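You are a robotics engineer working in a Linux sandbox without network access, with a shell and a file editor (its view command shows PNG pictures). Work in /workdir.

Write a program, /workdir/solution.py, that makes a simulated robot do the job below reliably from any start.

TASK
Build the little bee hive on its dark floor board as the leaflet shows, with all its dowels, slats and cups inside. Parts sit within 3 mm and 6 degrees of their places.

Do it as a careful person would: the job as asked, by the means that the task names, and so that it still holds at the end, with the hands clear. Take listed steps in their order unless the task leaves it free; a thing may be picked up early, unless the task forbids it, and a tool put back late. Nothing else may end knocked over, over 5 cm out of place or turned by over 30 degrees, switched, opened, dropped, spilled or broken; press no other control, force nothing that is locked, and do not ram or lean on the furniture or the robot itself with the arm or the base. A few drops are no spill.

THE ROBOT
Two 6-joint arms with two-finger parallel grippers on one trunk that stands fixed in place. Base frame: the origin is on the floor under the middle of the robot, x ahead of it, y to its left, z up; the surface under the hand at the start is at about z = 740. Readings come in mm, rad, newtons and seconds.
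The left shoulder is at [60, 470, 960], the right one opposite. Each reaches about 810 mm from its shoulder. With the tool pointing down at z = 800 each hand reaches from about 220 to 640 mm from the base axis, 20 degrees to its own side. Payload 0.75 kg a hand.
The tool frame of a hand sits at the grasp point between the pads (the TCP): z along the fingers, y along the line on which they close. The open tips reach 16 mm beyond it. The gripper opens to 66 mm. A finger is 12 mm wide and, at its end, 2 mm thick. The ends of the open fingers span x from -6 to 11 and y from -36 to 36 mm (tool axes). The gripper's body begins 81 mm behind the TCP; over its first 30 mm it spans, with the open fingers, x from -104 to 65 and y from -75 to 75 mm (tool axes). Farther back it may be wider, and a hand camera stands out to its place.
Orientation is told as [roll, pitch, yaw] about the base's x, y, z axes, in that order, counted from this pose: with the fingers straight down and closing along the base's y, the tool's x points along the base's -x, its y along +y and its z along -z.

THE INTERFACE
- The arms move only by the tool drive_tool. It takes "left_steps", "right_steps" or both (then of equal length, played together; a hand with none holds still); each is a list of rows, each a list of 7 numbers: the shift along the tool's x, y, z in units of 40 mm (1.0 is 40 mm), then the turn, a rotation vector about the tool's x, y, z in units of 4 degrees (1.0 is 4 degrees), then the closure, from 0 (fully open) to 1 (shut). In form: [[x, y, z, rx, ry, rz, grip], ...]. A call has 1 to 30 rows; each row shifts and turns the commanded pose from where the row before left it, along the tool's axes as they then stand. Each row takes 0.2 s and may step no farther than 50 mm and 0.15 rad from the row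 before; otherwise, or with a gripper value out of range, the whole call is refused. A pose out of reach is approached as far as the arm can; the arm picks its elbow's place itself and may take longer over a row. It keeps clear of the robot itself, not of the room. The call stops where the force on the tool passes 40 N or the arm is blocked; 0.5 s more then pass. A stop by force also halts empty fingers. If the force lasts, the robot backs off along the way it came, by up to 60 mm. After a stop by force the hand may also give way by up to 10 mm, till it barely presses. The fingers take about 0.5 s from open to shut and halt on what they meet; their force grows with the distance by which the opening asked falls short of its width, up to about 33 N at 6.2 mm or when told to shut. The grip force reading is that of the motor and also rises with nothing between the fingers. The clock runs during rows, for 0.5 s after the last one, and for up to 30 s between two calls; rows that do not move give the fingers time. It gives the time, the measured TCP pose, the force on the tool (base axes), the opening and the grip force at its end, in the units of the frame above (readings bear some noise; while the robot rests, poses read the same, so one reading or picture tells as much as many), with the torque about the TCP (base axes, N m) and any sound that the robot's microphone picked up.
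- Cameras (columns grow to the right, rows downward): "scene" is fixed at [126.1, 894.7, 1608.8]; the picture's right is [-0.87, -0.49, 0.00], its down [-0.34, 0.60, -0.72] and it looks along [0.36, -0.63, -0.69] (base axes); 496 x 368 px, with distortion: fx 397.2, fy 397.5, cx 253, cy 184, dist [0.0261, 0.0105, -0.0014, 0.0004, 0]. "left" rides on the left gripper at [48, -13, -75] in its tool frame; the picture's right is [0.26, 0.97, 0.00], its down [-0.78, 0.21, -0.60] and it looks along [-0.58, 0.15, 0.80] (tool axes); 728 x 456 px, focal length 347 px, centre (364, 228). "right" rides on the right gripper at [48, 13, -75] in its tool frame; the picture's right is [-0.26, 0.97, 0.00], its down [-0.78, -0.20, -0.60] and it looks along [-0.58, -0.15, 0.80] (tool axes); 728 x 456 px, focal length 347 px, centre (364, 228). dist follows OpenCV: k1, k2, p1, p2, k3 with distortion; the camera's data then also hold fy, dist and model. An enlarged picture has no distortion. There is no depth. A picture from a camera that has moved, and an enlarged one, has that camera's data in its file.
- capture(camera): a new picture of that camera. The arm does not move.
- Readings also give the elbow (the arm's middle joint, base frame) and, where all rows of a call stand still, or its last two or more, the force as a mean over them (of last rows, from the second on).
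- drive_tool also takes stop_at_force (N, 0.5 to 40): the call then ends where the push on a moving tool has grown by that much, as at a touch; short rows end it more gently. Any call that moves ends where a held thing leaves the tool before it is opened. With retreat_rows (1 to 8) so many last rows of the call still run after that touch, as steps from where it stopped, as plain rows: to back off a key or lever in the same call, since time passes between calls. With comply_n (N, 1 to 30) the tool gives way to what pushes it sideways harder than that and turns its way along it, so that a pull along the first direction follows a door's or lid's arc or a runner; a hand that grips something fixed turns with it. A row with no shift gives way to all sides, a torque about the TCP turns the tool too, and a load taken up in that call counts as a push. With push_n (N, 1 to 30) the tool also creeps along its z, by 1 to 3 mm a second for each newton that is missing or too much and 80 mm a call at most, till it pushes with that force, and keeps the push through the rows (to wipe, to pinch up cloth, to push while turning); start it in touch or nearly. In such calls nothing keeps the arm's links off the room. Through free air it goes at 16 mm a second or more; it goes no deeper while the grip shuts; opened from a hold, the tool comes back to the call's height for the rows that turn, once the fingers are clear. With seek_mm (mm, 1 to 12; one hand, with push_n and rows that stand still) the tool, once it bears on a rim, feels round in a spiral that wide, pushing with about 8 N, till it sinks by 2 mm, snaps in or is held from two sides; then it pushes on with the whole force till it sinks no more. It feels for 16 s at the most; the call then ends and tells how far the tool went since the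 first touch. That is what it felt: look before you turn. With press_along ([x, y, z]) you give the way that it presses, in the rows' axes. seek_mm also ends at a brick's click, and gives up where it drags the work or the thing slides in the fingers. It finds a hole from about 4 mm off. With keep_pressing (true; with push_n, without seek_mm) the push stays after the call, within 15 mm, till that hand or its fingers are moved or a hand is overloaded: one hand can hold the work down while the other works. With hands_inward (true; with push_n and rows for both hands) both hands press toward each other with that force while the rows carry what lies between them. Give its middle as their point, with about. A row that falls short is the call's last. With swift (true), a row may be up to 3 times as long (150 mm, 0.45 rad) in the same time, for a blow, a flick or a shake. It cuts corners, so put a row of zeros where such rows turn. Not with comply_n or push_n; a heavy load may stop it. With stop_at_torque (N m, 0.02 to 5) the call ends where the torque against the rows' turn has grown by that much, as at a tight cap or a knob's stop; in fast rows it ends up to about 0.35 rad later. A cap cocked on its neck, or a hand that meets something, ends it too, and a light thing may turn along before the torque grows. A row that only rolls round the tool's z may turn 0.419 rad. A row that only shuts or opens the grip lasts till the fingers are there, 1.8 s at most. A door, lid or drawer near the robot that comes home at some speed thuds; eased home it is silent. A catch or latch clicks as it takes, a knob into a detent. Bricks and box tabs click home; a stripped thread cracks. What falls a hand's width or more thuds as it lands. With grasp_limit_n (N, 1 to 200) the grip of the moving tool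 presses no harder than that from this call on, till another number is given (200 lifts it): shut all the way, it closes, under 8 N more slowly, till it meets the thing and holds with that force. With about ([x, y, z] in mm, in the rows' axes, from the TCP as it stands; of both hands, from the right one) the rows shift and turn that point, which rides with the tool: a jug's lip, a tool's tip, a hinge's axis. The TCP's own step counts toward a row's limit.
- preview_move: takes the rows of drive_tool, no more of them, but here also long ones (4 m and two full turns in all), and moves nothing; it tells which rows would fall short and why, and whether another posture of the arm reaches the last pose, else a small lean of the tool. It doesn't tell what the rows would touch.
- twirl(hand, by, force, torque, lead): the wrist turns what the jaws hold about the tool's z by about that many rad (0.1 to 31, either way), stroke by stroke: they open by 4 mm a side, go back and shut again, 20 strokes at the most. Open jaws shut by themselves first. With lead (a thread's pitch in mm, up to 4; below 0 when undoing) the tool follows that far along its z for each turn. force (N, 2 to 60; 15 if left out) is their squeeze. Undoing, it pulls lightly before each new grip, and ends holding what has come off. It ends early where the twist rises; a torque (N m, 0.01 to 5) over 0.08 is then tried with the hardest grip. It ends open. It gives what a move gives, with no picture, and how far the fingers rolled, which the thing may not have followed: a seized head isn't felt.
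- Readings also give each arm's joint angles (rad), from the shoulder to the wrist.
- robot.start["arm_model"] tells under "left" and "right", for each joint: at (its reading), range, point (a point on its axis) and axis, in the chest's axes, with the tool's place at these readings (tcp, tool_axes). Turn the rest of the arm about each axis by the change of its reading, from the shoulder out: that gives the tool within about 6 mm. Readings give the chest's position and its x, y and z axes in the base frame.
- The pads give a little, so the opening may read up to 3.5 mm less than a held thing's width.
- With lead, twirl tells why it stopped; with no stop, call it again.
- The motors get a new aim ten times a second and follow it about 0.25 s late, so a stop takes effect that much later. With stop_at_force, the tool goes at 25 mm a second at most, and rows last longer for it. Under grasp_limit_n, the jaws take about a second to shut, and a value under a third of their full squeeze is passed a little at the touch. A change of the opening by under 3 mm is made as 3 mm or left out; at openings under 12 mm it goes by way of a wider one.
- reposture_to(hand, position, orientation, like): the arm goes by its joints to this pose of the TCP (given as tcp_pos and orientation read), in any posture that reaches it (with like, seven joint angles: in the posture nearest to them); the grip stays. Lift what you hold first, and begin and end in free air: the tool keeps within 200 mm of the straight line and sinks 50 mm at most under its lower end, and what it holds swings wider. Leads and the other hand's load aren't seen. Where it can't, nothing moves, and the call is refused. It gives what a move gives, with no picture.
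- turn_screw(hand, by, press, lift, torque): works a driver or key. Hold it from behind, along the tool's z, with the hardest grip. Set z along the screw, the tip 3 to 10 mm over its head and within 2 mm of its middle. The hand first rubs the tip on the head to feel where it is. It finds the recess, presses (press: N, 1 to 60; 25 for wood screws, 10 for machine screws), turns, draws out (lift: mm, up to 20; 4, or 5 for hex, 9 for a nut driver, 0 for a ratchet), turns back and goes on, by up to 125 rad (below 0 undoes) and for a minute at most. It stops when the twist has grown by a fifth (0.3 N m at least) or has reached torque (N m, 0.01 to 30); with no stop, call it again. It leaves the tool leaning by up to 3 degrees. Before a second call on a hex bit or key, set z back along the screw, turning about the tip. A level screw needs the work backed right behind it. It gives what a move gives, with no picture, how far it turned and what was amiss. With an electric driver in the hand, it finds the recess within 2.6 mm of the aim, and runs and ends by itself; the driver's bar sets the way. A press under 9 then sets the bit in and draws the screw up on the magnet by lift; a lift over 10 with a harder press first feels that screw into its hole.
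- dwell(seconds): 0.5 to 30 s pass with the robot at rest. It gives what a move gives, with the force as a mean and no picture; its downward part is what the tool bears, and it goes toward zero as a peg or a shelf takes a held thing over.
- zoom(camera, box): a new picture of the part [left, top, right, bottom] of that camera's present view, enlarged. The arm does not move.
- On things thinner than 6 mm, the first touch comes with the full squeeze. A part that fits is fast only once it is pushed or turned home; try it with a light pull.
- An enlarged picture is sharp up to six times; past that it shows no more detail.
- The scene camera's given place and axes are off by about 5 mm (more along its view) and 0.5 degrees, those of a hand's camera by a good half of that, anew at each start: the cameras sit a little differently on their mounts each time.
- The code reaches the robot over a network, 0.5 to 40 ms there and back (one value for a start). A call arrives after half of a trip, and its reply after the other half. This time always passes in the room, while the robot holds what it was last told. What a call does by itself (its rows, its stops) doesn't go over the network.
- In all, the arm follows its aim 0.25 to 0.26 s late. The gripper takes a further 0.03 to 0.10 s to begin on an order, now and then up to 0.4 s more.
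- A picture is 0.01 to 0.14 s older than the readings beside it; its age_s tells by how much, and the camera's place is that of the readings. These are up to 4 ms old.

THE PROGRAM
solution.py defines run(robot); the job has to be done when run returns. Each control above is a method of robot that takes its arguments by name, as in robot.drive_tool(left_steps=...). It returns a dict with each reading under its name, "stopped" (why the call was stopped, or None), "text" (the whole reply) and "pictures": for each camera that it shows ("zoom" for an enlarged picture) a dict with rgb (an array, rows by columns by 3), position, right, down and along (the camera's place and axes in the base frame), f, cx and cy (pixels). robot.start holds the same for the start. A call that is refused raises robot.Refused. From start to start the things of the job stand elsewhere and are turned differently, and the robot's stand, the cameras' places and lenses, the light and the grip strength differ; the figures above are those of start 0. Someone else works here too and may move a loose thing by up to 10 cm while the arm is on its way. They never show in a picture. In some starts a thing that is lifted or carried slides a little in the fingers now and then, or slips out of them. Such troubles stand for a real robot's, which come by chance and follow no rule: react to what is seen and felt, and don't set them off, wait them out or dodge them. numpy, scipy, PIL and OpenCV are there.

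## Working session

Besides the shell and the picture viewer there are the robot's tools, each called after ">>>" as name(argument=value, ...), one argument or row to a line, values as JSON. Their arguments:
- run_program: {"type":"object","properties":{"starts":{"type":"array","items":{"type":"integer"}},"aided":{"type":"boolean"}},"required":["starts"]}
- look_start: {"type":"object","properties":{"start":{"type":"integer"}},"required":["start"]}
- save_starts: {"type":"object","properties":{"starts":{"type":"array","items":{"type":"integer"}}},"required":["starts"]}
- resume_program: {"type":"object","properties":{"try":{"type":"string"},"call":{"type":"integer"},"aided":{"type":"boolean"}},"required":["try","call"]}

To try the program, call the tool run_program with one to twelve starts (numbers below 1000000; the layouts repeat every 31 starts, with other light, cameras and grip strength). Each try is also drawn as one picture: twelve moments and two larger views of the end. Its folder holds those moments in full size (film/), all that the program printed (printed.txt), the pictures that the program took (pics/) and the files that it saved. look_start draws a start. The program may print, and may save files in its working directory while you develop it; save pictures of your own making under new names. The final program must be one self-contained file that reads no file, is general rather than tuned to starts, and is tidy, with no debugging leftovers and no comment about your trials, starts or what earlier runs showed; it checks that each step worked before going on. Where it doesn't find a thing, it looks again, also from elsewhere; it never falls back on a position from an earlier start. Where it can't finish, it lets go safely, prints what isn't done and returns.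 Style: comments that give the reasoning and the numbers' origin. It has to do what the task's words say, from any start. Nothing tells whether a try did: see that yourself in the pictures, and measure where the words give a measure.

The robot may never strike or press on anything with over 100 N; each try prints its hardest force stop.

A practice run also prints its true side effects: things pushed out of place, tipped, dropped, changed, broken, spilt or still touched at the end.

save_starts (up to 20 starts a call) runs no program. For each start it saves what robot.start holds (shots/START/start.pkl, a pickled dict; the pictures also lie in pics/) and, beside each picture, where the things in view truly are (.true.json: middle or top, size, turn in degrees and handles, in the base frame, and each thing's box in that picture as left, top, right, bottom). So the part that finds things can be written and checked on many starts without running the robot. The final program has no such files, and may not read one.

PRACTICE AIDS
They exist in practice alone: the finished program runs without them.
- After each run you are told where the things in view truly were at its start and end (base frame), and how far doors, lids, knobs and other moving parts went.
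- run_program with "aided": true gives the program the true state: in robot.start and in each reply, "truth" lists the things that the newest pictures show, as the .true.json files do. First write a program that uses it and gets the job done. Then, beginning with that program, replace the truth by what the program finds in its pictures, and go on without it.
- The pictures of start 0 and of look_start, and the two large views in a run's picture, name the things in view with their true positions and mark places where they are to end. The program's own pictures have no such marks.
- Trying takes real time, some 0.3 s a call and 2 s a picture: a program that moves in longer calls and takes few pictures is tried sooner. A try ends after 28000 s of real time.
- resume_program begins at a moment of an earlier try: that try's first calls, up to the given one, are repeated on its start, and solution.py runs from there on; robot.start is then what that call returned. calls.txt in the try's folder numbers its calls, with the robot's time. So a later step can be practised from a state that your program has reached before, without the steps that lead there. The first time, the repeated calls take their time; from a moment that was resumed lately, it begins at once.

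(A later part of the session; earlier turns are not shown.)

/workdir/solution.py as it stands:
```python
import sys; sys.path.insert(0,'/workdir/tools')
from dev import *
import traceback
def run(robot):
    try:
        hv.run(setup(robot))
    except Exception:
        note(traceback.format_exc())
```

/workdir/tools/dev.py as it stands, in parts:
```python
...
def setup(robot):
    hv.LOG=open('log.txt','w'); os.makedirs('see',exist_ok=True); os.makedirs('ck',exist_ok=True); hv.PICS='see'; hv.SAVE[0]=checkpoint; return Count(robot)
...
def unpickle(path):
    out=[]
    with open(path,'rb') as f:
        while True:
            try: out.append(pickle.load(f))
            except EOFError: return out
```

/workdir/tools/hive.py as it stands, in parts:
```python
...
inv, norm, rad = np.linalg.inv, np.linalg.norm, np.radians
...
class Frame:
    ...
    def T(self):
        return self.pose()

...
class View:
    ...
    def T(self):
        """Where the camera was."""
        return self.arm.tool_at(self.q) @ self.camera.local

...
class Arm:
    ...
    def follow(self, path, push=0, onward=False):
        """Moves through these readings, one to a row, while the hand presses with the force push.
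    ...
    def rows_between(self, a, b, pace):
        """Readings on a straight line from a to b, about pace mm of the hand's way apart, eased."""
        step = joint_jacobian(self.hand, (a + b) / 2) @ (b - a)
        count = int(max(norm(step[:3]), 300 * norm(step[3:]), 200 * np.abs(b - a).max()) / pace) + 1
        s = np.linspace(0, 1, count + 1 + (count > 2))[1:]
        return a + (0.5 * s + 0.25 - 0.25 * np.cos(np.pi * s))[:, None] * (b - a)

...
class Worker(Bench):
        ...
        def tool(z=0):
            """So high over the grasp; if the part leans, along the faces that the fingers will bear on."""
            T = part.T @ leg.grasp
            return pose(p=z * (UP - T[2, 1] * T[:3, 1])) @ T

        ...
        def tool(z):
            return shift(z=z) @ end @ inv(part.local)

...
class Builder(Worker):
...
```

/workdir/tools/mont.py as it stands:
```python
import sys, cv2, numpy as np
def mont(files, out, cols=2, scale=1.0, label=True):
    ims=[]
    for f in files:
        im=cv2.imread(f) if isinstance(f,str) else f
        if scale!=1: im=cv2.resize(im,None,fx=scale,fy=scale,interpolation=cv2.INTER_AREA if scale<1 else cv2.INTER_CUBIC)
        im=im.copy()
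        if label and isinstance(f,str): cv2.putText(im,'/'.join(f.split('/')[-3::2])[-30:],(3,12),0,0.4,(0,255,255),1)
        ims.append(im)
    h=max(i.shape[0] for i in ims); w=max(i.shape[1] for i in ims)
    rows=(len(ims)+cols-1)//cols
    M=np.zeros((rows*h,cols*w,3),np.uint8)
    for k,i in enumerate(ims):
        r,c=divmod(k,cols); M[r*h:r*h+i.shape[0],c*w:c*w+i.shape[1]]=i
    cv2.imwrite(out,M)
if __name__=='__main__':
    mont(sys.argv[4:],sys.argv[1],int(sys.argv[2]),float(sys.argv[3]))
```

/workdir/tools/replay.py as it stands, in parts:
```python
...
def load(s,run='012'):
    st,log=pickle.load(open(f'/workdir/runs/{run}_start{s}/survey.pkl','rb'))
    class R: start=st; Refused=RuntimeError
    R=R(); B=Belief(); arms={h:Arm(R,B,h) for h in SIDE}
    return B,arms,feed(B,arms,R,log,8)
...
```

View /workdir/view/a.png

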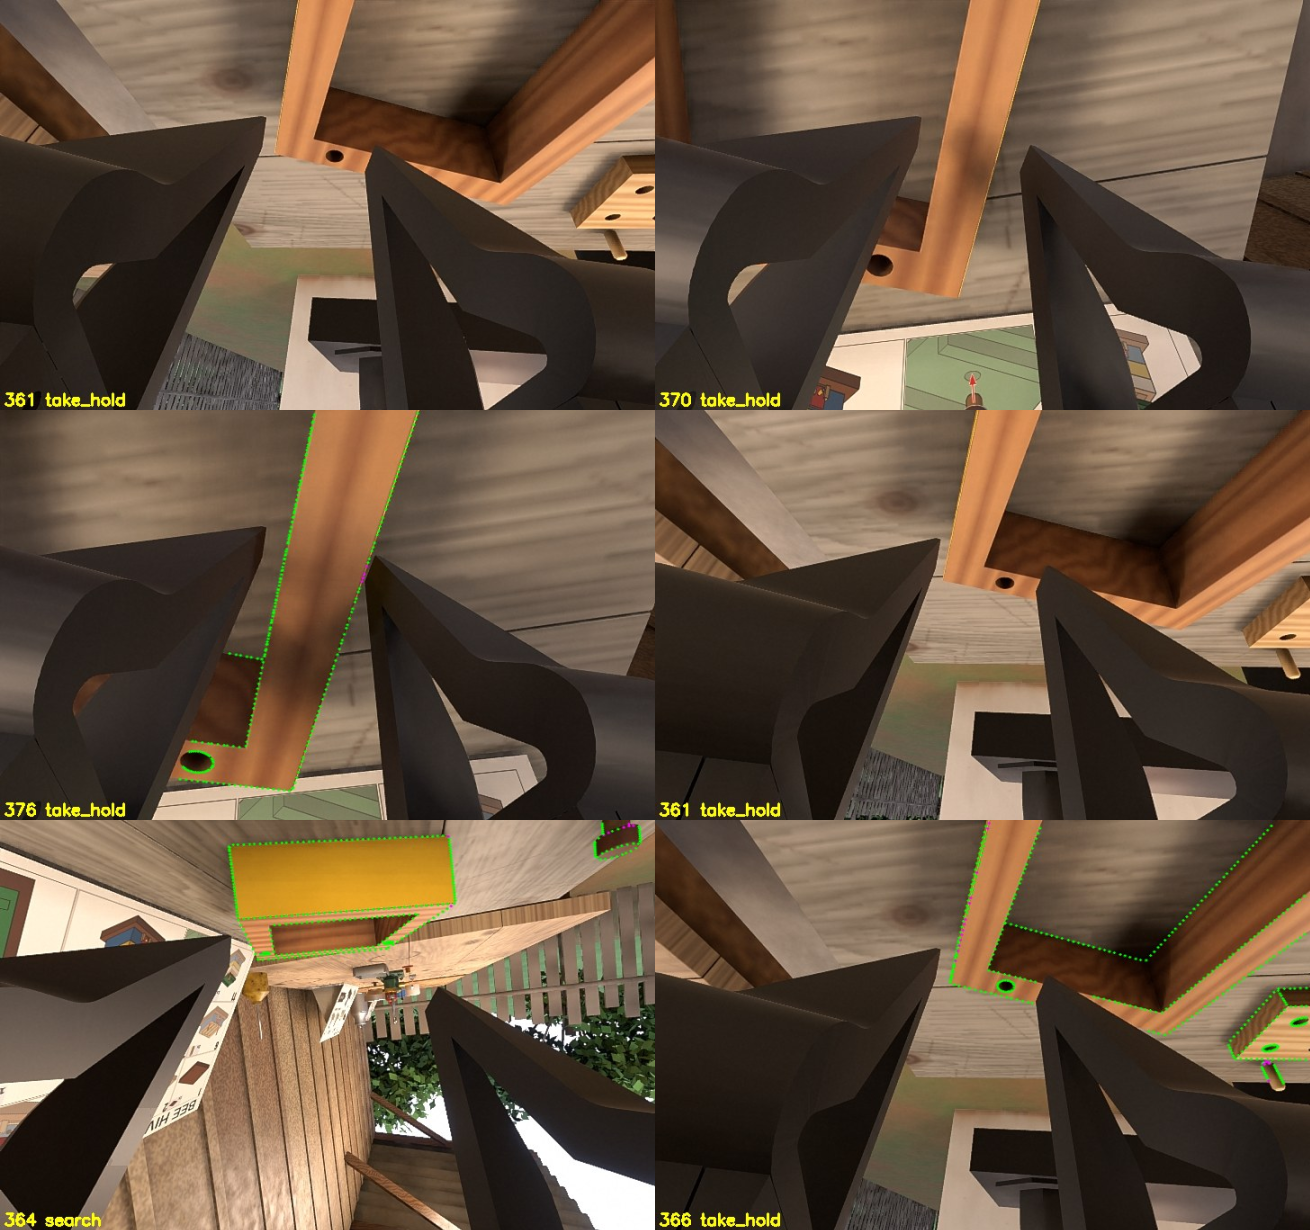

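```bash
cd /workdir && cat > tools/selfhit.py <<'E'
import sys,glob,os; sys.path.insert(0,'/workdir/tools')
from dev import *
rows=[]
for p in sorted(glob.glob('/workdir/runs/0[23]*/replies.pkl')):
    for c,n,k,r in unpickle(p):
        if n!='drive_tool': continue
        for h in ('left','right'):
            if h+'_steps' in k:
                q=np.delete(r[h+'_joint angles'],2); rows.append((p.split('/')[-2],c,h,q,np.array(r[h+'_wrist_force']),np.array(r[h+'_tcp_pos']),r[h+'_finger_gap']))
pickle.dump(rows,open('/tmp/selfhit.pkl','wb'))
print(len(rows))
np.set_printoptions(precision=2)
n=0
for run,c,h,q,F,p,g in rows:
    if norm(F)>17:
        n+=1
        if n<90: print(run,c,h,q,F.round(),p.round(),g)
print(n)
import matplotlib; matplotlib.use('Agg'); import matplotlib.pyplot as plt
Q=np.array([r[3] for r in rows]); F=np.array([norm(r[4]) for r in rows]); o=np.argsort(F)
plt.figure(figsize=(12,6)); plt.scatter(np.abs(Q[o,5]),Q[o,4],c=F[o],s=8,vmax=20,cmap='jet'); plt.colorbar(); plt.savefig('/workdir/view/a.png')
E
python3 tools/selfhit.py 2>&1 | head -100
```

```text
24441
029_start35 596 right [ 0.98  0.68  1.39 -1.65  0.57  1.95] [-2.00 -2.00 19.00] [511.00   9.00 937.00] 26.9
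029_start35 597 right [ 0.97  0.71  1.29 -1.30  0.58  1.60] [-7.00 -6.00 15.00] [516.00  10.00 930.00] 26.9
029_start35 674 right [ 0.99  0.72  1.28 -1.42  0.65  1.61] [-4.00 -6.00 23.00] [518.00   8.00 935.00] 26.6
029_start65 598 left [ 0.98  0.70  1.34 -1.51  0.54  1.92] [-3.00  4.00 16.00] [510.00 -18.00 932.00] 26.6
029_start65 610 left [ 1.01  0.76  1.20 -1.28  0.68  1.55] [-8.00  8.00 15.00] [512.00 -23.00 933.00] 26.6
029_start65 612 left [ 1.01  0.77  1.18 -1.26  0.69  1.55] [-4.00  3.00 19.00] [513.00 -24.00 932.00] 26.6
029_start65 638 left [ 0.99  0.71  1.32 -1.46  0.57  1.86] [-8.00  6.00 17.00] [508.00 -22.00 932.00] 26.6
029_start65 639 left [ 0.99  0.70  1.33 -1.50  0.56  1.90] [-5.00  5.00 18.00] [506.00 -21.00 932.00] 26.6
029_start65 686 left [ 0.98  0.70  1.32 -1.44  0.52  1.81] [-8.00  5.00 15.00] [508.00 -23.00 931.00] 26.6
029_start65 687 left [ 0.98  0.69  1.34 -1.45  0.50  1.84] [-4.00  3.00 18.00] [507.00 -23.00 932.00] 26.6
029_start65 697 left [ 0.99  0.74  1.22 -1.27  0.64  1.52] [-4.00  4.00 16.00] [514.00 -20.00 932.00] 26.6
029_start65 698 left [ 1.00  0.75  1.21 -1.25  0.66  1.51] [-7.00  8.00 16.00] [513.00 -21.00 933.00] 26.6
029_start65 699 left [ 1.00  0.75  1.21 -1.26  0.64  1.52] [-5.00  4.00 18.00] [513.00 -22.00 932.00] 26.6
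029_start65 700 left [ 1.00  0.75  1.21 -1.24  0.65  1.50] [-8.00  8.00 19.00] [513.00 -22.00 932.00] 26.6
029_start65 701 left [ 1.00  0.75  1.20 -1.26  0.65  1.54] [-6.00  8.00 26.00] [513.00 -24.00 932.00] 26.6
029_start65 704 left [ 0.97  0.74  1.22 -1.14  0.56  1.50] [ 7.00 -7.00 15.00] [515.00 -23.00 926.00] 26.6
029_start65 705 left [ 0.97  0.74  1.22 -1.15  0.56  1.51] [ 8.00 -8.00 15.00] [515.00 -24.00 926.00] 26.6
029_start65 715 left [ 0.95  0.69  1.26 -1.00  0.49  1.45] [ 4.00 -3.00 20.00] [509.00 -20.00 928.00] 26.6
029_start65 716 left [ 0.97  0.71  1.25 -1.15  0.55  1.53] [-2.00  4.00 19.00] [510.00 -20.00 926.00] 26.6
029_start65 718 left [ 0.97  0.72  1.25 -1.15  0.55  1.52] [ 8.00 -8.00 14.00] [511.00 -20.00 926.00] 26.6
029_start65 719 left [ 0.97  0.72  1.25 -1.15  0.55  1.52] [ 9.00 -8.00 14.00] [509.00 -22.00 926.00] 26.6
029_start65 723 left [ 0.98  0.69  1.35 -1.46  0.53  1.84] [-3.00  3.00 19.00] [505.00 -20.00 931.00] 26.6
029_start65 725 left [ 0.98  0.68  1.37 -1.53  0.51  1.92] [ 5.00 -1.00 20.00] [504.00 -20.00 932.00] 26.6
029_start65 726 left [ 0.98  0.71  1.26 -1.19  0.56  1.57] [-6.00  7.00 19.00] [509.00 -20.00 927.00] 26.6
029_start65 728 left [ 0.98  0.72  1.25 -1.18  0.55  1.55] [10.00 -8.00 13.00] [510.00 -22.00 926.00] 26.6
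029_start65 772 left [ 0.99  0.71  1.31 -1.41  0.56  1.81] [-9.00  5.00 17.00] [506.00 -23.00 931.00] 26.6
029_start65 773 left [ 0.99  0.70  1.32 -1.42  0.56  1.82] [-7.00  4.00 16.00] [506.00 -22.00 931.00] 26.6
029_start65 774 left [ 0.99  0.70  1.33 -1.44  0.54  1.85] [-4.00  2.00 20.00] [506.00 -22.00 932.00] 26.6
029_start65 775 left [ 0.98  0.73  1.22 -1.14  0.58  1.54] [-9.00  7.00 19.00] [511.00 -23.00 927.00] 26.6
029_start65 777 left [ 0.98  0.73  1.22 -1.15  0.58  1.52] [ 6.00 -8.00 14.00] [513.00 -23.00 927.00] 26.6
029_start65 778 left [ 0.97  0.74  1.21 -1.14  0.57  1.52] [  7.00 -10.00  14.00] [515.00 -23.00 927.00] 26.6
029_start65 782 left [ 1.00  0.75  1.20 -1.24  0.66  1.54] [-5.00  5.00 17.00] [514.00 -19.00 931.00] 26.6
029_start65 784 left [ 1.00  0.75  1.20 -1.24  0.68  1.53] [-6.00  7.00 19.00] [514.00 -19.00 932.00] 26.6
029_start65 785 left [ 1.00  0.75  1.20 -1.25  0.68  1.54] [-6.00  4.00 20.00] [514.00 -19.00 932.00] 26.6
029_start65 786 left [ 1.00  0.75  1.20 -1.25  0.68  1.53] [-6.00  7.00 20.00] [513.00 -19.00 932.00] 26.6
029_start65 787 left [ 1.00  0.75  1.20 -1.26  0.68  1.53] [-8.00  9.00 25.00] [513.00 -20.00 932.00] 26.6
029_start65 788 left [ 1.00  0.75  1.20 -1.25  0.68  1.54] [-10.00  13.00  28.00] [513.00 -20.00 931.00] 26.6
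029_start65 789 left [ 0.98  0.73  1.22 -1.14  0.60  1.52] [-1.00  2.00 18.00] [514.00 -20.00 927.00] 26.6
029_start65 790 left [ 0.97  0.74  1.21 -1.13  0.60  1.50] [ 6.00 -7.00 16.00] [515.00 -20.00 926.00] 26.6
029_start65 791 left [ 0.97  0.74  1.21 -1.13  0.59  1.51] [ 8.00 -8.00 16.00] [515.00 -21.00 926.00] 26.6
029_start65 792 left [ 0.98  0.74  1.21 -1.14  0.59  1.51] [ 8.00 -9.00 17.00] [516.00 -21.00 926.00] 26.6
029_start65 796 left [ 0.95  0.71  1.22 -0.99  0.56  1.42] [-2.00  0.00 17.00] [514.00 -17.00 926.00] 26.6
029_start65 798 left [ 0.95  0.69  1.26 -1.04  0.53  1.48] [-2.00  2.00 17.00] [511.00 -14.00 927.00] 26.6
029_start65 799 left [ 0.95  0.70  1.25 -1.02  0.53  1.47] [-2.00  3.00 17.00] [513.00 -14.00 927.00] 26.6
029_start65 800 left [ 0.95  0.70  1.25 -1.02  0.54  1.49] [ 1.00  1.00 18.00] [512.00 -14.00 927.00] 26.6
029_start65 801 left [ 0.95  0.69  1.27 -1.03  0.52  1.50] [-1.00  2.00 19.00] [510.00 -14.00 928.00] 26.6
029_start65 802 left [ 0.95  0.69  1.27 -1.04  0.51  1.52] [-0.00  2.00 22.00] [511.00 -15.00 928.00] 26.6
029_start65 803 left [ 0.97  0.72  1.26 -1.19  0.58  1.58] [-3.00  6.00 22.00] [512.00 -16.00 926.00] 26.6
029_start65 804 left [ 0.97  0.72  1.26 -1.18  0.58  1.57] [ 7.00 -5.00 16.00] [512.00 -15.00 926.00] 26.6
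029_start65 805 left [ 0.97  0.72  1.26 -1.18  0.58  1.57] [ 6.00 -4.00 16.00] [512.00 -16.00 926.00] 26.6
029_start65 806 left [ 0.97  0.71  1.26 -1.19  0.56  1.59] [ 8.00 -8.00 15.00] [511.00 -17.00 927.00] 26.6
029_start65 810 left [ 0.99  0.69  1.35 -1.48  0.56  1.88] [-7.00  7.00 23.00] [506.00 -16.00 931.00] 26.6
029_start65 812 left [ 0.99  0.69  1.35 -1.49  0.56  1.89] [ 0.00  3.00 21.00] [506.00 -16.00 931.00] 26.6
029_start65 813 left [ 0.98  0.72  1.25 -1.17  0.59  1.57] [-7.00  9.00 21.00] [510.00 -17.00 927.00] 26.6
029_start65 816 left [ 0.98  0.73  1.23 -1.15  0.59  1.53] [ 8.00 -7.00 15.00] [511.00 -20.00 926.00] 26.6
033_start65 362 left [-0.04  1.09  0.35 -0.16  1.83  2.74] [-32.00  -1.00   7.00] [624.00 521.00 892.00] 33.9
033_start65 364 left [-0.04  1.13  0.42 -0.16  1.77  2.74] [-26.00  -2.00   8.00] [618.00 521.00 843.00] 33.9
033_start65 365 left [-0.04  1.13  0.44 -0.16  1.76  2.74] [-33.00  -2.00   8.00] [617.00 522.00 838.00] 33.9
033_start65 366 left [-0.04  1.16  0.49 -0.16  1.72  2.74] [-18.00  -1.00   6.00] [611.00 522.00 810.00] 33.9
033_start65 367 left [-0.04  1.15  0.48 -0.16  1.76  2.74] [-22.00  -1.00   5.00] [608.00 521.00 823.00] 33.9
60
Traceback (most recent call last):
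  File "/workdir/tools/selfhit.py", line 19, in <module>
    import matplotlib; matplotlib.use('Agg'); import matplotlib.pyplot as plt
    ^^^^^^^^^^^^^^^^^
ModuleNotFoundError: No module named 'matplotlib'
```

```bash
cd /workdir && python3 - <<'E'
import pickle,numpy as np
rows=pickle.load(open('/tmp/selfhit.pkl','rb')); np.set_printoptions(precision=2,suppress=True,linewidth=200)
Q=np.array([r[3] for r in rows]); F=np.array([np.linalg.norm(r[4]) for r in rows])
rb=[0,1,1.5,1.9,2.2,2.4,2.6,2.8,3.2]; bb=[1.4,1.5,1.6,1.7,1.8,1.9,2.0,2.3]
print('bend\\roll',rb)
for b0,b1 in zip(bb,bb[1:]):
    print(b0,end=' ')
    for r0,r1 in zip(rb,rb[1:]):
        m=(np.abs(Q[:,5])>=r0)&(np.abs(Q[:,5])<r1)&(Q[:,4]>=b0)&(Q[:,4]<b1)
        print('%5d/%2.0f'%(m.sum(),F[m].max() if m.any() else 0),end=' ')
    print()
for r in rows:
    if abs(r[3][5])>2.1 and r[3][4]>1.6: print(r[0],r[1],r[2],r[3],r[4].round())
E
```

```text
bend\roll [0, 1, 1.5, 1.9, 2.2, 2.4, 2.6, 2.8, 3.2]
1.4   339/15   110/11    67/ 9    16/ 7    28/ 9    51/12     6/ 8     0/ 0 
1.5   416/15     8/10    89/ 9     4/ 9    10/ 8    31/ 9     3/13     0/ 0 
1.6  1243/11    31/ 9    50/12    18/10    23/ 9    23/ 8    20/12     0/ 0 
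1.7   555/ 9    27/ 9    34/10    13/11     9/10     0/ 0    20/34     0/ 0 
1.8   104/ 7     6/ 9    12/10     5/10     1/ 8     1/ 7     8/33     0/ 0 
1.9   674/ 9     8/10     3/10     0/ 0     0/ 0     3/ 9     0/ 0     0/ 0 
2.0     0/ 0     0/ 0     0/ 0     0/ 0     0/ 0     0/ 0     0/ 0     0/ 0 
020_start14 504 right [-0.33  0.68  1.54  0.7   1.7  -2.14] [-4.  2.  1.]
020_start14 506 right [-0.33  0.68  1.54  0.7   1.71 -2.14] [-4.  1.  1.]
020_start14 608 right [-0.39  0.84  1.32  0.81  1.6  -2.36] [-4.  1.  1.]
020_start16 351 left [ 0.55  0.65  0.78 -0.14  1.64 -2.16] [ 2. -2. -3.]
020_start17 509 left [ 0.7   0.54  1.   -0.14  1.74  2.25] [-6.  4. -4.]
020_start17 510 left [ 0.7   0.59  0.97 -0.14  1.72  2.26] [-5.  4. -4.]
020_start17 512 left [ 0.7   0.6   0.94 -0.14  1.77  2.25] [-7.  6. -4.]
020_start17 513 left [ 0.7   0.6   0.98 -0.14  1.73  2.26] [ 0. -1. -1.]
020_start17 515 left [ 0.7   0.64  0.94 -0.14  1.74  2.26] [ 6. -6.  1.]
020_start17 516 left [ 0.7   0.59  1.02 -0.13  1.67  2.27] [ 6. -6.  2.]
020_start17 517 left [ 0.7   0.59  1.02 -0.13  1.66  2.27] [ 5. -4.  2.]
020_start17 519 left [ 0.7   0.59  0.98 -0.13  1.71  2.26] [-0.  0. -5.]
020_start17 520 left [ 0.68  0.57  0.98 -0.07  1.71  2.25] [ 6. -6. -2.]
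020_start17 521 left [ 0.68  0.56  1.03 -0.07  1.66  2.25] [ 0. -1. -1.]
020_start17 523 left [ 0.67  0.57  1.05 -0.07  1.63  2.24] [-5.  3. -4.]
020_start17 524 left [ 0.68  0.57  1.06 -0.1   1.62  2.26] [ 5. -4. -2.]
020_start17 525 left [ 0.69  0.57  1.06 -0.1   1.62  2.26] [ 4. -4.  1.]
020_start17 527 left [ 0.69  0.57  1.06 -0.1   1.62  2.26] [ 1. -0. -2.]
020_start17 528 left [ 0.69  0.57  1.06 -0.1   1.62  2.26] [ 0.  0. -0.]
020_start17 529 left [ 0.69  0.56  1.03 -0.1   1.66  2.26] [ 0. -0. -3.]
020_start17 530 left [ 0.68  0.56  1.01 -0.1   1.68  2.25] [ 0. -1. -2.]
020_start17 531 left [ 0.68  0.56  1.01 -0.1   1.68  2.25] [ 1.  0. -2.]
020_start3 356 left [-0.03  1.11  0.38 -0.16  1.87  2.73] [-10.  -1.   2.]
020_start3 358 left [-0.04  1.13  0.55 -0.16  1.75  2.74] [ 9.  0. -1.]
020_start3 359 left [-0.04  1.12  0.57 -0.16  1.73  2.74] [-6. -1.  1.]
020_start3 360 left [-0.04  1.15  0.59 -0.16  1.66  2.75] [ 0. -0.  1.]
020_start3 362 left [-0.03  1.1   0.6  -0.16  1.71  2.76] [ 1.  0. -2.]
020_start3 363 left [-0.03  1.11  0.6  -0.16  1.71  2.76] [-8. -1.  1.]
020_start3 364 left [-0.03  1.11  0.58 -0.16  1.72  2.75] [-3. -0.  1.]
020_start3 365 left [-0.03  1.15  0.6  -0.15  1.66  2.76] [-2. -0.  2.]
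020_start3 366 left [-0.03  1.15  0.6  -0.15  1.66  2.76] [ 5. -0.  6.]
020_start3 367 left [-0.03  1.11  0.58 -0.15  1.71  2.76] [ 1. -0. -5.]
020_start3 561 right [-0.16  1.08  0.76  0.59  1.71 -2.12] [ 9. -2. -3.]
020_start3 562 right [-0.16  1.1   0.77  0.59  1.68 -2.14] [-1. -0.  2.]
020_start3 563 right [-0.16  1.14  0.76  0.58  1.66 -2.15] [-7.  1.  3.]
020_start3 565 right [-0.16  1.14  0.76  0.58  1.66 -2.15] [-7.  0.  1.]
020_start3 566 right [-0.16  1.09  0.79  0.59  1.7  -2.12] [ 4.  0. -5.]
020_start31 485 right [-0.29  0.81  1.58  0.65  1.61 -2.27] [-3.  1.  1.]
020_start31 487 right [-0.29  0.82  1.58  0.65  1.61 -2.28] [-4.  0.  1.]
020_start5 165 left [ 0.87  0.87  0.83 -0.09  1.69  2.48] [ 0. -0.  2.]
020_start5 172 left [ 0.85  0.93  0.79 -0.1   1.65  2.47] [-4.  6. -1.]
020_start5 173 left [ 0.85  0.93  0.8  -0.1   1.64  2.47] [-0.  0.  5.]
020_start5 175 left [ 0.85  0.93  0.8  -0.1   1.65  2.46] [ 1. -1. -1.]
020_start5 176 left [ 0.85  0.93  0.8  -0.1   1.64  2.47] [ 4. -5.  2.]
020_start5 177 left [ 0.85  0.91  0.79 -0.1   1.67  2.46] [ 2. -3. -1.]
020_start5 178 left [ 0.85  0.91  0.79 -0.1   1.67  2.46] [ 2. -2. -3.]
020_start9 165 left [-0.29  0.6   1.69  0.61  1.67 -2.24] [-2. -2.  1.]
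027_start49 392 left [ 0.34  0.66  0.79  0.03  1.83 -2.25] [-5.  2. -6.]
027_start49 393 left [ 0.43  0.93  0.59  0.03  1.8  -2.69] [-5.  3. -3.]
027_start49 395 left [ 0.43  0.93  0.62  0.03  1.78 -2.7 ] [10. -5. -2.]
027_start49 396 left [ 0.43  0.92  0.68  0.04  1.73 -2.69] [-7.  2. -0.]
027_start49 398 left [ 0.43  0.93  0.66  0.03  1.74 -2.69] [-5.  2. -1.]
027_start49 399 left [ 0.43  0.93  0.68  0.03  1.72 -2.7 ] [-2.  0. -1.]
027_start49 400 left [ 0.43  0.93  0.68  0.03  1.72 -2.7 ] [ 1. -2. -2.]
027_start49 401 left [ 0.42  0.94  0.7   0.03  1.69 -2.7 ] [ 6. -3.  7.]
027_start49 403 left [ 0.42  0.92  0.75  0.04  1.66 -2.68] [12. -3. -3.]
027_start49 404 left [ 0.43  0.92  0.74  0.04  1.67 -2.68] [-7.  4. -2.]
027_start49 405 left [ 0.43  0.92  0.73  0.04  1.67 -2.69] [-7.  5. -3.]
027_start49 406 left [ 0.43  0.92  0.72  0.03  1.68 -2.69] [-8.  3. -3.]
027_start49 407 left [ 0.43  0.92  0.73  0.03  1.68 -2.69] [-4.  2. -0.]
027_start49 408 left [ 0.43  0.92  0.73  0.03  1.67 -2.69] [ 4. -2.  1.]
029_start41 670 left [ 1.12  0.88  0.9  -0.19  1.66  2.57] [-3.  7. -1.]
029_start41 672 left [ 1.12  0.89  0.89 -0.19  1.66  2.57] [-1.  0. -0.]
029_start41 691 left [ 1.12  0.89  0.87 -0.19  1.67  2.55] [-3.  6.  0.]
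029_start41 693 left [ 1.12  0.89  0.88 -0.2   1.66  2.55] [ 3. -4. -1.]
029_start41 738 left [ 1.12  0.89  0.87 -0.2   1.67  2.56] [-0. -0.  1.]
029_start41 740 left [ 1.12  0.9   0.87 -0.2   1.68  2.56] [-1.  6.  1.]
029_start41 756 left [ 1.15  1.07  0.57 -0.27  1.92  2.54] [-3.  8.  2.]
029_start41 758 left [ 1.15  1.07  0.57 -0.28  1.9   2.54] [-1.  2.  0.]
029_start41 809 left [ 1.12  0.9   0.87 -0.2   1.67  2.55] [ 1. -1.  1.]
029_start41 811 left [ 1.12  0.9   0.87 -0.2   1.67  2.56] [1. 2. 2.]
029_start41 827 left [ 1.16  1.06  0.59 -0.28  1.9   2.54] [-3.  6. -0.]
029_start41 829 left [ 1.16  1.06  0.6  -0.28  1.9   2.54] [ 3. -6.  0.]
029_start65 399 left [-0.03  1.11  0.4  -0.16  1.87  2.73] [-11.   0.   1.]
029_start65 401 left [-0.04  1.16  0.5  -0.15  1.77  2.74] [ 6. -0. -2.]
029_start65 402 left [-0.04  1.12  0.57 -0.15  1.72  2.75] [-5. -0.  1.]
029_start65 403 left [-0.04  1.11  0.6  -0.16  1.71  2.75] [-1. -0.  1.]
029_start65 404 left [-0.03  1.11  0.61 -0.16  1.7   2.75] [-4. -0.  0.]
029_start65 405 left [-0.04  1.15  0.59 -0.16  1.66  2.76] [ 1. -1.  1.]
029_start65 407 left [-0.04  1.15  0.59 -0.15  1.66  2.76] [6. 1. 5.]
029_start65 408 left [-0.04  1.11  0.58 -0.15  1.71  2.76] [ 4.  0. -5.]
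029_start65 1151 right [-0.15  1.09  0.76  0.59  1.71 -2.12] [10. -1. -2.]
029_start65 1152 right [-0.16  1.11  0.75  0.59  1.7  -2.13] [2. 0. 1.]
029_start65 1153 right [-0.16  1.16  0.73  0.59  1.68 -2.15] [-9.  2.  3.]
029_start65 1155 right [-0.16  1.16  0.73  0.59  1.68 -2.15] [-9.  2.  3.]
029_start65 1156 right [-0.16  1.11  0.73  0.59  1.72 -2.12] [ 6. -1. -6.]
029_start78 197 left [ 0.61  1.1   0.43 -0.05  1.62 -2.6 ] [-6.  3. -3.]
029_start78 199 left [ 0.61  1.1   0.43 -0.05  1.61 -2.6 ] [ 6. -5. -3.]
029_start78 268 left [ 0.92  0.89  0.8  -0.16  1.61  2.43] [ 1. -0. -2.]
029_start78 573 left [ 0.55  0.66  0.8  -0.14  1.63 -2.16] [ 6. -4. -2.]
029_start79 592 left [ 0.7   0.59  0.96 -0.14  1.73  2.26] [-6.  5. -4.]
029_start79 594 left [ 0.7   0.59  0.95 -0.11  1.73  2.27] [-3.  2. -4.]
029_start79 595 left [ 0.7   0.59  1.   -0.11  1.68  2.27] [-0.  0. -1.]
029_start79 597 left [ 0.69  0.6   1.01 -0.11  1.67  2.25] [-4.  4. -3.]
029_start79 598 left [ 0.7   0.59  1.03 -0.14  1.65  2.28] [ 7. -5.  1.]
029_start79 599 left [ 0.7   0.59  1.04 -0.14  1.64  2.28] [ 6. -5.  1.]
029_start79 601 left [ 0.7   0.59  1.04 -0.14  1.64  2.28] [ 2. -1. -0.]
029_start79 602 left [ 0.7   0.59  1.04 -0.14  1.64  2.28] [-3.  3. -1.]
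029_start79 603 left [ 0.7   0.58  1.02 -0.14  1.67  2.27] [ 0. -1. -2.]
029_start79 604 left [ 0.7   0.58  1.01 -0.14  1.68  2.27] [-0.  0. -2.]
033_start34 360 left [-0.03  1.11  0.41 -0.16  1.86  2.73] [-11.  -0.   1.]
033_start34 362 left [-0.03  1.12  0.4  -0.16  1.87  2.73] [-9. -1.  1.]
033_start34 365 left [-0.03  1.05  0.49 -0.16  1.83  2.74] [-1.  1.  0.]
033_start34 367 left [-0.04  1.07  0.66 -0.15  1.69  2.76] [-5. -1.  0.]
033_start34 368 left [-0.04  1.09  0.65 -0.16  1.67  2.76] [5. 0. 0.]
033_start34 369 left [-0.04  1.13  0.65 -0.16  1.63  2.77] [-8.  0.  1.]
033_start34 371 left [-0.04  1.13  0.65 -0.16  1.63  2.77] [5. 0. 6.]
033_start34 372 left [-0.04  1.1   0.61 -0.15  1.7   2.76] [ 0.  0. -5.]
033_start34 676 right [-0.16  1.08  0.78  0.59  1.7  -2.12] [ 9. -1. -3.]
033_start34 677 right [-0.16  1.11  0.77  0.59  1.69 -2.13] [-3.  2.  1.]
033_start34 678 right [-0.16  1.16  0.73  0.59  1.68 -2.14] [-8.  1.  1.]
033_start34 680 right [-0.16  1.16  0.73  0.59  1.68 -2.14] [-8.  0.  1.]
033_start34 681 right [-0.16  1.1   0.74  0.59  1.72 -2.1 ] [10. -1. -6.]
033_start36 166 left [ 0.87  0.84  0.86 -0.09  1.67  2.48] [0. 0. 1.]
033_start36 176 left [ 0.85  0.93  0.78 -0.1   1.67  2.46] [-6.  5. -0.]
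033_start36 177 left [ 0.85  0.93  0.8  -0.1   1.65  2.46] [-0.  2.  4.]
033_start36 179 left [ 0.85  0.94  0.79 -0.1   1.66  2.46] [-4.  3. -1.]
033_start36 180 left [ 0.85  0.93  0.79 -0.1   1.65  2.46] [ 4. -5. -1.]
033_start36 181 left [ 0.85  0.92  0.77 -0.1   1.68  2.46] [ 0. -1. -2.]
033_start36 182 left [ 0.85  0.92  0.75 -0.1   1.69  2.46] [-1.  1. -1.]
033_start65 360 left [-0.02  1.11  0.39 -0.16  1.87  2.73] [-15.  -0.   3.]
033_start65 362 left [-0.04  1.09  0.35 -0.16  1.83  2.74] [-32.  -1.   7.]
033_start65 363 left [-0.04  1.13  0.42 -0.16  1.77  2.75] [-12.   0.   4.]
033_start65 364 left [-0.04  1.13  0.42 -0.16  1.77  2.74] [-26.  -2.   8.]
033_start65 365 left [-0.04  1.13  0.44 -0.16  1.76  2.74] [-33.  -2.   8.]
033_start65 366 left [-0.04  1.16  0.49 -0.16  1.72  2.74] [-18.  -1.   6.]
033_start65 367 left [-0.04  1.15  0.48 -0.16  1.76  2.74] [-22.  -1.   5.]
033_start65 656 right [-0.16  1.09  0.76  0.59  1.71 -2.12] [11. -2. -1.]
033_start65 657 right [-0.16  1.1   0.77  0.59  1.68 -2.14] [ 2. -0.  0.]
033_start65 658 right [-0.16  1.14  0.76  0.59  1.66 -2.15] [-8.  2.  1.]
033_start65 660 right [-0.16  1.15  0.76  0.59  1.67 -2.15] [-10.   1.   0.]
033_start65 661 right [-0.16  1.09  0.77  0.59  1.7  -2.12] [ 9. -1. -5.]
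033_start78 394 left [ 0.55  0.66  0.78 -0.14  1.65 -2.17] [ 2. -2. -4.]
```

```bash
cd /workdir && cat tools/notes.py | head -60; python3 - <<'E'
import sys; sys.path.insert(0,'tools')
from dev import *
np.set_printoptions(precision=3)
for run,a,b in (('033_start65',360,375),('033_start34',360,368),('029_start65',399,403)):
  print(run)
  for m in unpickle('runs/%s/moves.pkl'%run):
    c=m[0] if not isinstance(m,dict) else m['call']
    if a<=c<=b: print([np.array(x)[-1] if np.ndim(x)==2 else x for x in (m if not isinstance(m,dict) else m.values())])
E
```

```text
import pickle
LOG=None; PICS=None; CALLS=[0,0.]; TAG=['']; MOVES=[]; SAVE=[None]
np.set_printoptions(precision=1,suppress=True,linewidth=190,floatmode='fixed')
def deg6(x): return np.r_[x[:3],np.degrees(x[3:])]
def note(*a):
    if LOG: print('%d'%CALLS[0],*a,file=LOG,flush=True)
def move_note(arm,path,aims,pushes,onward):
    if LOG: pickle.dump(dict(call=CALLS[0],hand=arm.hand,path=np.array(path),aims=np.array(aims),push=pushes,onward=onward,q=arm.q,way=arm.way,learnt=arm.lag.x.copy(),load=arm.load if arm.held else 0,at=apply(arm.held.local,(0,0,20)) if arm.held else None,force=arm.force),open('moves.pkl','ab'))
def save_note(w,tag,extra=None):
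    if SAVE[0]: SAVE[0](w,tag,extra)
def fitting_note(f,tag,T=None):
    off=untwist(f.now() if T is None else f.now()@inv(inv(f.place())@T@f.part.local@inv(f.spin)))
    note(' '+tag,deg6(off),'F',f.arm.force,'h %.1f'%f.height())
def state_note(w,view):
    import sys
    f=sys._getframe(2)
    if f.f_code.co_name=='look_in_hand': f=f.f_back
    TAG[0]=f.f_code.co_name
    if SAVE[0]: SAVE[0](w,None,view)
def picture_note(view,fit,seen):
    note('  see',TAG[0],' '.join('%s%.0f/%d'%(p.kind[:2],100*q,n) for p,(q,n) in seen.items() if n>5))
    if PICS:
        im=view.rgb[:,:,::-1].copy()
        for e in fit.edges if fit else ():
            for (u,v),h in zip(e.uv,e.hits()): cv2.circle(im,(int(u*16),int(v*16)),14,(0,255,0) if h>.4 else (255,0,255),-1,cv2.LINE_AA,4)
        cv2.putText(im,'%d %s'%(CALLS[0],TAG[0]),(4,450),0,.6,(0,255,255),2); cv2.imwrite('%s/%04d.jpg'%(PICS,CALLS[0]),im,[cv2.IMWRITE_JPEG_QUALITY,88])
def checkpoint_note(w,tasks):
    k=len(STEPS)-1-len(tasks)
    if k<0: note('PARTS',' '.join(p.kind for p in w.parts))
    save_note(w,'survey' if k<0 else 'step %d'%k)
    if hasattr(w.robot,'limit'): w.robot.limit=CALLS[0]+500
033_start65
[360, 'left', array([-0.026,  1.135,  0.391, -0.162,  1.875,  2.735]), array([-0.021,  1.125,  0.374, -0.167,  1.880,  2.739]), 0, False, array([-0.024,  1.106,  0.394, -0.162,  1.870,  2.734]), array([ 1,  1, -1, -1,  1,  1]), array([ 0.000,  0.000,  0.000,  0.000,  0.000,  0.000,  0.003,  0.003,  0.003,  0.017,  0.013,  0.017,  0.004,  0.005,  0.006,  0.002,  0.002,  0.004,  0.000, -0.000, -0.000,  0.000,
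       -0.000,  0.000]), 0, None, array([-14.600,  -0.200,   3.000])]
[362, 'left', array([-0.034,  1.181,  0.380, -0.160,  1.814,  2.734]), array([-0.039,  1.172,  0.363, -0.165,  1.814,  2.738]), 0, False, array([-0.034,  1.086,  0.349, -0.164,  1.833,  2.738]), array([-1,  1, -1, -1, -1,  1]), array([ 0.000,  0.000,  0.000,  0.000,  0.000,  0.000,  0.003,  0.003,  0.003,  0.018,  0.013,  0.017,  0.004,  0.005,  0.006,  0.002,  0.002,  0.004,  0.000, -0.001, -0.001,  0.000,
       -0.000, -0.000]), 0, None, array([-32.200,  -1.400,   7.200])]
[363, 'left', array([-0.034,  1.184,  0.415, -0.159,  1.776,  2.739]), array([-0.030,  1.175,  0.414, -0.164,  1.776,  2.744]), 0, False, array([-0.035,  1.134,  0.422, -0.157,  1.774,  2.746]), array([ 1,  1,  1, -1, -1,  1]), array([ 0.000,  0.000,  0.000,  0.000,  0.000,  0.000,  0.003,  0.003,  0.003,  0.018,  0.013,  0.017,  0.004,  0.005,  0.006,  0.002,  0.002,  0.004,  0.000, -0.001, -0.001,  0.000,
       -0.000, -0.000]), 0, None, array([-11.700,   0.200,   4.500])]
[364, 'left', array([-0.034,  1.184,  0.416, -0.160,  1.775,  2.740]), array([-0.029,  1.176,  0.414, -0.164,  1.775,  2.744]), 0, False, array([-0.035,  1.134,  0.424, -0.162,  1.770,  2.737]), array([ 1,  1,  1, -1, -1,  1]), array([ 0.000,  0.000,  0.000,  0.000,  0.000,  0.000,  0.003,  0.003,  0.003,  0.018,  0.013,  0.017,  0.004,  0.005,  0.006,  0.002,  0.002,  0.004, -0.000, -0.001, -0.001,  0.000,
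       -0.000,  0.000]), 0, None, array([-25.600,  -2.100,   7.800])]
[365, 'left', array([-0.034,  1.184,  0.416, -0.160,  1.775,  2.740]), array([-0.029,  1.176,  0.415, -0.164,  1.775,  2.744]), 0, False, array([-0.037,  1.133,  0.444, -0.161,  1.760,  2.741]), array([ 1,  1,  1, -1, -1,  1]), array([ 0.000,  0.000,  0.000,  0.000,  0.000,  0.000,  0.003,  0.003,  0.003,  0.018,  0.013,  0.017,  0.004,  0.005,  0.006,  0.002,  0.002,  0.004, -0.000, -0.001, -0.001,  0.000,
       -0.000,  0.000]), 0, None, array([-33.400,  -1.700,   7.900])]
[367, 'left', array([-0.037,  1.147,  0.465, -0.165,  1.758,  2.736]), array([-0.036,  1.107,  0.448, -0.167,  1.762,  2.731]), 0, False, array([-0.036,  1.145,  0.478, -0.162,  1.759,  2.744]), array([ 0, -1, -1,  0,  1, -1]), array([ 0.000,  0.000,  0.000,  0.000,  0.000,  0.000,  0.003,  0.003,  0.003,  0.018,  0.013,  0.017,  0.004,  0.005,  0.006,  0.002,  0.002,  0.004, -0.001, -0.001, -0.001, -0.000,
       -0.000,  0.000]), 0, None, array([-22.200,  -0.600,   4.900])]
[369, 'left', array([-0.048,  0.958,  0.688, -0.091,  1.573, -0.399]), array([-0.052,  0.917,  0.686, -0.089,  1.571, -0.403]), 0, False, array([-0.041,  1.053,  0.667, -0.094,  1.580, -0.397]), array([-1, -1,  1,  1, -1, -1]), array([ 0.000,  0.000,  0.000,  0.000,  0.000,  0.000,  0.003,  0.003,  0.003,  0.018,  0.013,  0.017,  0.004,  0.005,  0.006,  0.002,  0.002,  0.004, -0.000, -0.000, -0.000, -0.000,
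       -0.000,  0.000]), 0, None, array([ 9.000,  0.800, -1.700])]
[371, 'left', array([-0.055,  0.887,  0.947, -0.087,  1.399, -0.391]), array([-0.059,  0.848,  0.944, -0.085,  1.397, -0.386]), 0, False, array([-0.046,  0.984,  0.913, -0.089,  1.410, -0.387]), array([-1, -1,  1,  1, -1,  1]), array([ 0.000,  0.000,  0.000,  0.000,  0.000,  0.000,  0.003,  0.003,  0.003,  0.018,  0.013,  0.017,  0.004,  0.005,  0.006,  0.002,  0.002,  0.004,  0.000,  0.000,  0.000, -0.000,
       -0.000,  0.000]), 0, None, array([ 7.700,  0.900, -2.100])]
[372, 'left', array([-0.055,  0.902,  0.958, -0.087,  1.371, -0.389]), array([-0.060,  0.893,  0.956, -0.085,  1.369, -0.384]), 0, False, array([-0.056,  0.917,  0.968, -0.084,  1.372, -0.397]), array([-1,  1,  1,  1, -1,  1]), array([ 0.000,  0.000,  0.000,  0.000,  0.000,  0.000,  0.003,  0.003,  0.003,  0.018,  0.014,  0.017,  0.005,  0.005,  0.006,  0.002,  0.002,  0.004,  0.001,  0.000,  0.000,  0.000,
        0.000, -0.000]), 0, None, array([-0.100,  0.500,  0.800])]
[373, 'left', array([-0.055,  0.902,  0.959, -0.087,  1.371, -0.388]), array([-0.060,  0.893,  0.955, -0.085,  1.369, -0.384]), 0, False, array([-0.059,  0.889,  0.974, -0.090,  1.371, -0.386]), array([-1,  1,  1,  1, -1,  1]), array([ 0.000,  0.000,  0.000,  0.000,  0.000,  0.000,  0.003,  0.003,  0.003,  0.018,  0.014,  0.017,  0.005,  0.005,  0.006,  0.002,  0.002,  0.004,  0.001,  0.001,  0.001,  0.000,
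        0.000, -0.000]), 0, None, array([ 0.100, -0.100,  1.700])]
[374, 'left', array([-0.055,  0.902,  0.959, -0.087,  1.371, -0.388]), array([-0.060,  0.893,  0.955, -0.085,  1.369, -0.384]), 0, False, array([-0.054,  0.900,  0.967, -0.088,  1.364, -0.389]), array([-1,  1,  1,  1, -1,  1]), array([ 0.000,  0.000,  0.000,  0.000,  0.000,  0.000,  0.003,  0.003,  0.003,  0.018,  0.014,  0.017,  0.005,  0.005,  0.006,  0.002,  0.002,  0.004,  0.000,  0.001,  0.001,  0.000,
        0.000, -0.000]), 0, None, array([-0.100,  0.400,  0.900])]
[375, 'left', array([-0.055,  0.950,  0.977, -0.088,  1.306, -0.384]), array([-0.060,  0.940,  0.974, -0.086,  1.304, -0.379]), 0, True, array([-0.054,  0.943,  0.990, -0.088,  1.300, -0.380]), array([-1,  1,  1,  1, -1,  1]), array([ 0.000,  0.000,  0.000,  0.000,  0.000,  0.000,  0.003,  0.003,  0.003,  0.018,  0.014,  0.017,  0.005,  0.005,  0.006,  0.002,  0.002,  0.004,  0.000,  0.001,  0.001,  0.000,
        0.000, -0.000]), 0, None, array([-0.800,  0.700,  2.400])]
033_start34
[360, 'left', array([-0.025,  1.138,  0.385, -0.164,  1.878,  2.734]), array([-0.020,  1.127,  0.368, -0.168,  1.882,  2.739]), 0, False, array([-0.029,  1.116,  0.414, -0.165,  1.864,  2.726]), array([ 1,  1, -1, -1,  1,  1]), array([ 0.000,  0.000,  0.000,  0.000,  0.000,  0.000,  0.003,  0.003,  0.003,  0.019,  0.013,  0.017,  0.005,  0.005,  0.006,  0.002,  0.001,  0.005,  0.000,  0.000, -0.000, -0.000,
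        0.000, -0.000]), 0, None, array([-11.200,  -0.400,   1.000])]
[363, 'left', array([ 0.751,  1.077,  0.751, -0.833,  1.812,  1.770]), array([ 0.756,  1.035,  0.750, -0.843,  1.813,  1.765]), 0, False, array([ 0.751,  1.080,  0.747, -0.831,  1.810,  1.771]), array([ 1, -1,  1, -1, -1, -1]), array([ 0.000,  0.000,  0.000,  0.000,  0.000,  0.000,  0.003,  0.003,  0.003,  0.019,  0.013,  0.017,  0.005,  0.005,  0.006,  0.002,  0.001,  0.005, -0.000, -0.000, -0.000, -0.000,
        0.000, -0.000]), 0, None, array([ 5.800, -5.400, -2.500])]
[365, 'left', array([-0.030,  1.077,  0.501, -0.159,  1.821,  2.738]), array([-0.034,  1.035,  0.485, -0.159,  1.825,  2.743]), 0, False, array([-0.029,  1.054,  0.490, -0.158,  1.828,  2.740]), array([-1, -1, -1,  1,  1,  1]), array([ 0.000,  0.000,  0.000,  0.000,  0.000,  0.000,  0.003,  0.003,  0.003,  0.019,  0.013,  0.017,  0.005,  0.005,  0.006,  0.002,  0.001,  0.005,  0.000, -0.000, -0.000,  0.000,
       -0.000,  0.000]), 0, None, array([-0.600,  0.600,  0.500])]
[367, 'left', array([-0.033,  1.068,  0.627, -0.158,  1.707,  2.753]), array([-0.038,  1.058,  0.626, -0.158,  1.707,  2.757]), 0, False, array([-0.034,  1.066,  0.658, -0.155,  1.688,  2.756]), array([-1,  1,  1,  1, -1,  1]), array([ 0.000,  0.000,  0.000,  0.000,  0.000,  0.000,  0.003,  0.003,  0.003,  0.020,  0.013,  0.017,  0.005,  0.005,  0.006,  0.002,  0.001,  0.005, -0.000, -0.001, -0.000,  0.000,
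        0.000,  0.000]), 0, None, array([-5.100, -0.900,  0.100])]
[368, 'left', array([-0.033,  1.077,  0.649, -0.158,  1.676,  2.757]), array([-0.038,  1.064,  0.646, -0.157,  1.676,  2.762]), 0, False, array([-0.035,  1.086,  0.649, -0.159,  1.674,  2.758]), array([-1,  1,  1,  1, -1,  1]), array([ 0.000,  0.000,  0.000,  0.000,  0.000,  0.000,  0.003,  0.003,  0.003,  0.019,  0.013,  0.017,  0.005,  0.005,  0.006,  0.002,  0.001,  0.005, -0.000,  0.002,  0.001,  0.000,
       -0.000,  0.000]), 0, None, array([4.800, 0.100, 0.000])]
029_start65
[399, 'left', array([-0.025,  1.133,  0.398, -0.166,  1.874,  2.731]), array([-0.029,  1.122,  0.381, -0.166,  1.878,  2.735]), 0, False, array([-0.030,  1.115,  0.404, -0.164,  1.872,  2.728]), array([-1,  1, -1,  1,  1,  1]), array([ 0.000,  0.000,  0.000,  0.000,  0.000,  0.000,  0.003,  0.003,  0.003,  0.018,  0.014,  0.017,  0.004,  0.004,  0.006,  0.003,  0.002,  0.004,  0.000, -0.000, -0.000, -0.000,
       -0.000, -0.000]), 0, None, array([-11.300,   0.000,   1.100])]
[401, 'left', array([-0.035,  1.112,  0.541, -0.159,  1.752,  2.745]), array([-0.038,  1.104,  0.540, -0.159,  1.753,  2.749]), 0, False, array([-0.038,  1.157,  0.499, -0.156,  1.770,  2.737]), array([-1,  1,  1,  1, -1,  1]), array([ 0.000,  0.000,  0.000,  0.000,  0.000,  0.000,  0.003,  0.003,  0.003,  0.019,  0.014,  0.017,  0.004,  0.004,  0.006,  0.002,  0.002,  0.004, -0.000, -0.002, -0.001,  0.000,
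       -0.000, -0.000]), 0, None, array([ 6.200, -0.500, -1.900])]
[402, 'left', array([-0.035,  1.122,  0.561, -0.158,  1.722,  2.749]), array([-0.038,  1.113,  0.559, -0.158,  1.723,  2.754]), 0, False, array([-0.035,  1.123,  0.573, -0.155,  1.725,  2.749]), array([-1,  1,  1,  1, -1,  1]), array([ 0.000,  0.000,  0.000,  0.000,  0.000,  0.000,  0.003,  0.003,  0.003,  0.019,  0.014,  0.017,  0.004,  0.004,  0.006,  0.002,  0.002,  0.004, -0.000, -0.002, -0.001,  0.000,
       -0.000, -0.000]), 0, None, array([-5.000, -0.300,  0.700])]
[403, 'left', array([-0.035,  1.122,  0.561, -0.158,  1.722,  2.749]), array([-0.038,  1.110,  0.557, -0.158,  1.722,  2.754]), 0, False, array([-0.034,  1.106,  0.600, -0.159,  1.706,  2.749]), array([-1,  1,  1,  1, -1,  1]), array([ 0.000,  0.000,  0.000,  0.000,  0.000,  0.000,  0.003,  0.003,  0.003,  0.019,  0.014,  0.017,  0.004,  0.004,  0.005,  0.002,  0.002,  0.004, -0.001,  0.001,  0.001,  0.000,
        0.001, -0.000]), 0, None, array([-1.000, -0.400,  1.200])]
```

```bash
cd /workdir && cat > tools/x_dev.py <<'E'
import sys; sys.path.insert(0,'/workdir/tools')
from dev import *
def run(robot):
    R=setup(robot); b=hv.Builder(R); arm=b.arms['left']
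    np.set_printoptions(precision=3)
    def to(q,pic=False):
        q=np.array(q); arm.follow(arm.rows_between(arm.q,q,25)); print(q,'->',arm.q-q,'F',arm.force.round(),arm.tool.T[:3,3].round())
        if pic:
            r=robot.zoom(camera='scene',box=[20,90,290,330]); cv2.imwrite('z%d.png'%pic,r['pictures']['zoom']['rgb'][:,:,::-1])
    to([0,0.3,1.2,0,1.5,0.5]); to([0,0.6,0.6,-.16,1.8,2.73]); to([-.03,0.9,0.4,-.16,1.85,2.73],1)
    to([-.03,1.05,0.39,-.16,1.87,2.73],2); to([-.026,1.135,0.391,-.162,1.875,2.735],3); to([-.034,1.181,0.38,-.16,1.814,2.734],4)
    to([-.03,0.9,0.4,-.16,1.85,2.73]); to([0.4,0.9,0.4,-.16,1.85,2.73]); to([0.4,1.135,0.391,-.162,1.875,2.735],5); to([0.4,0.9,0.4,-.16,1.85,2.73])
E
cp tools/x_dev.py solution.py
```

```text
(no output)
```

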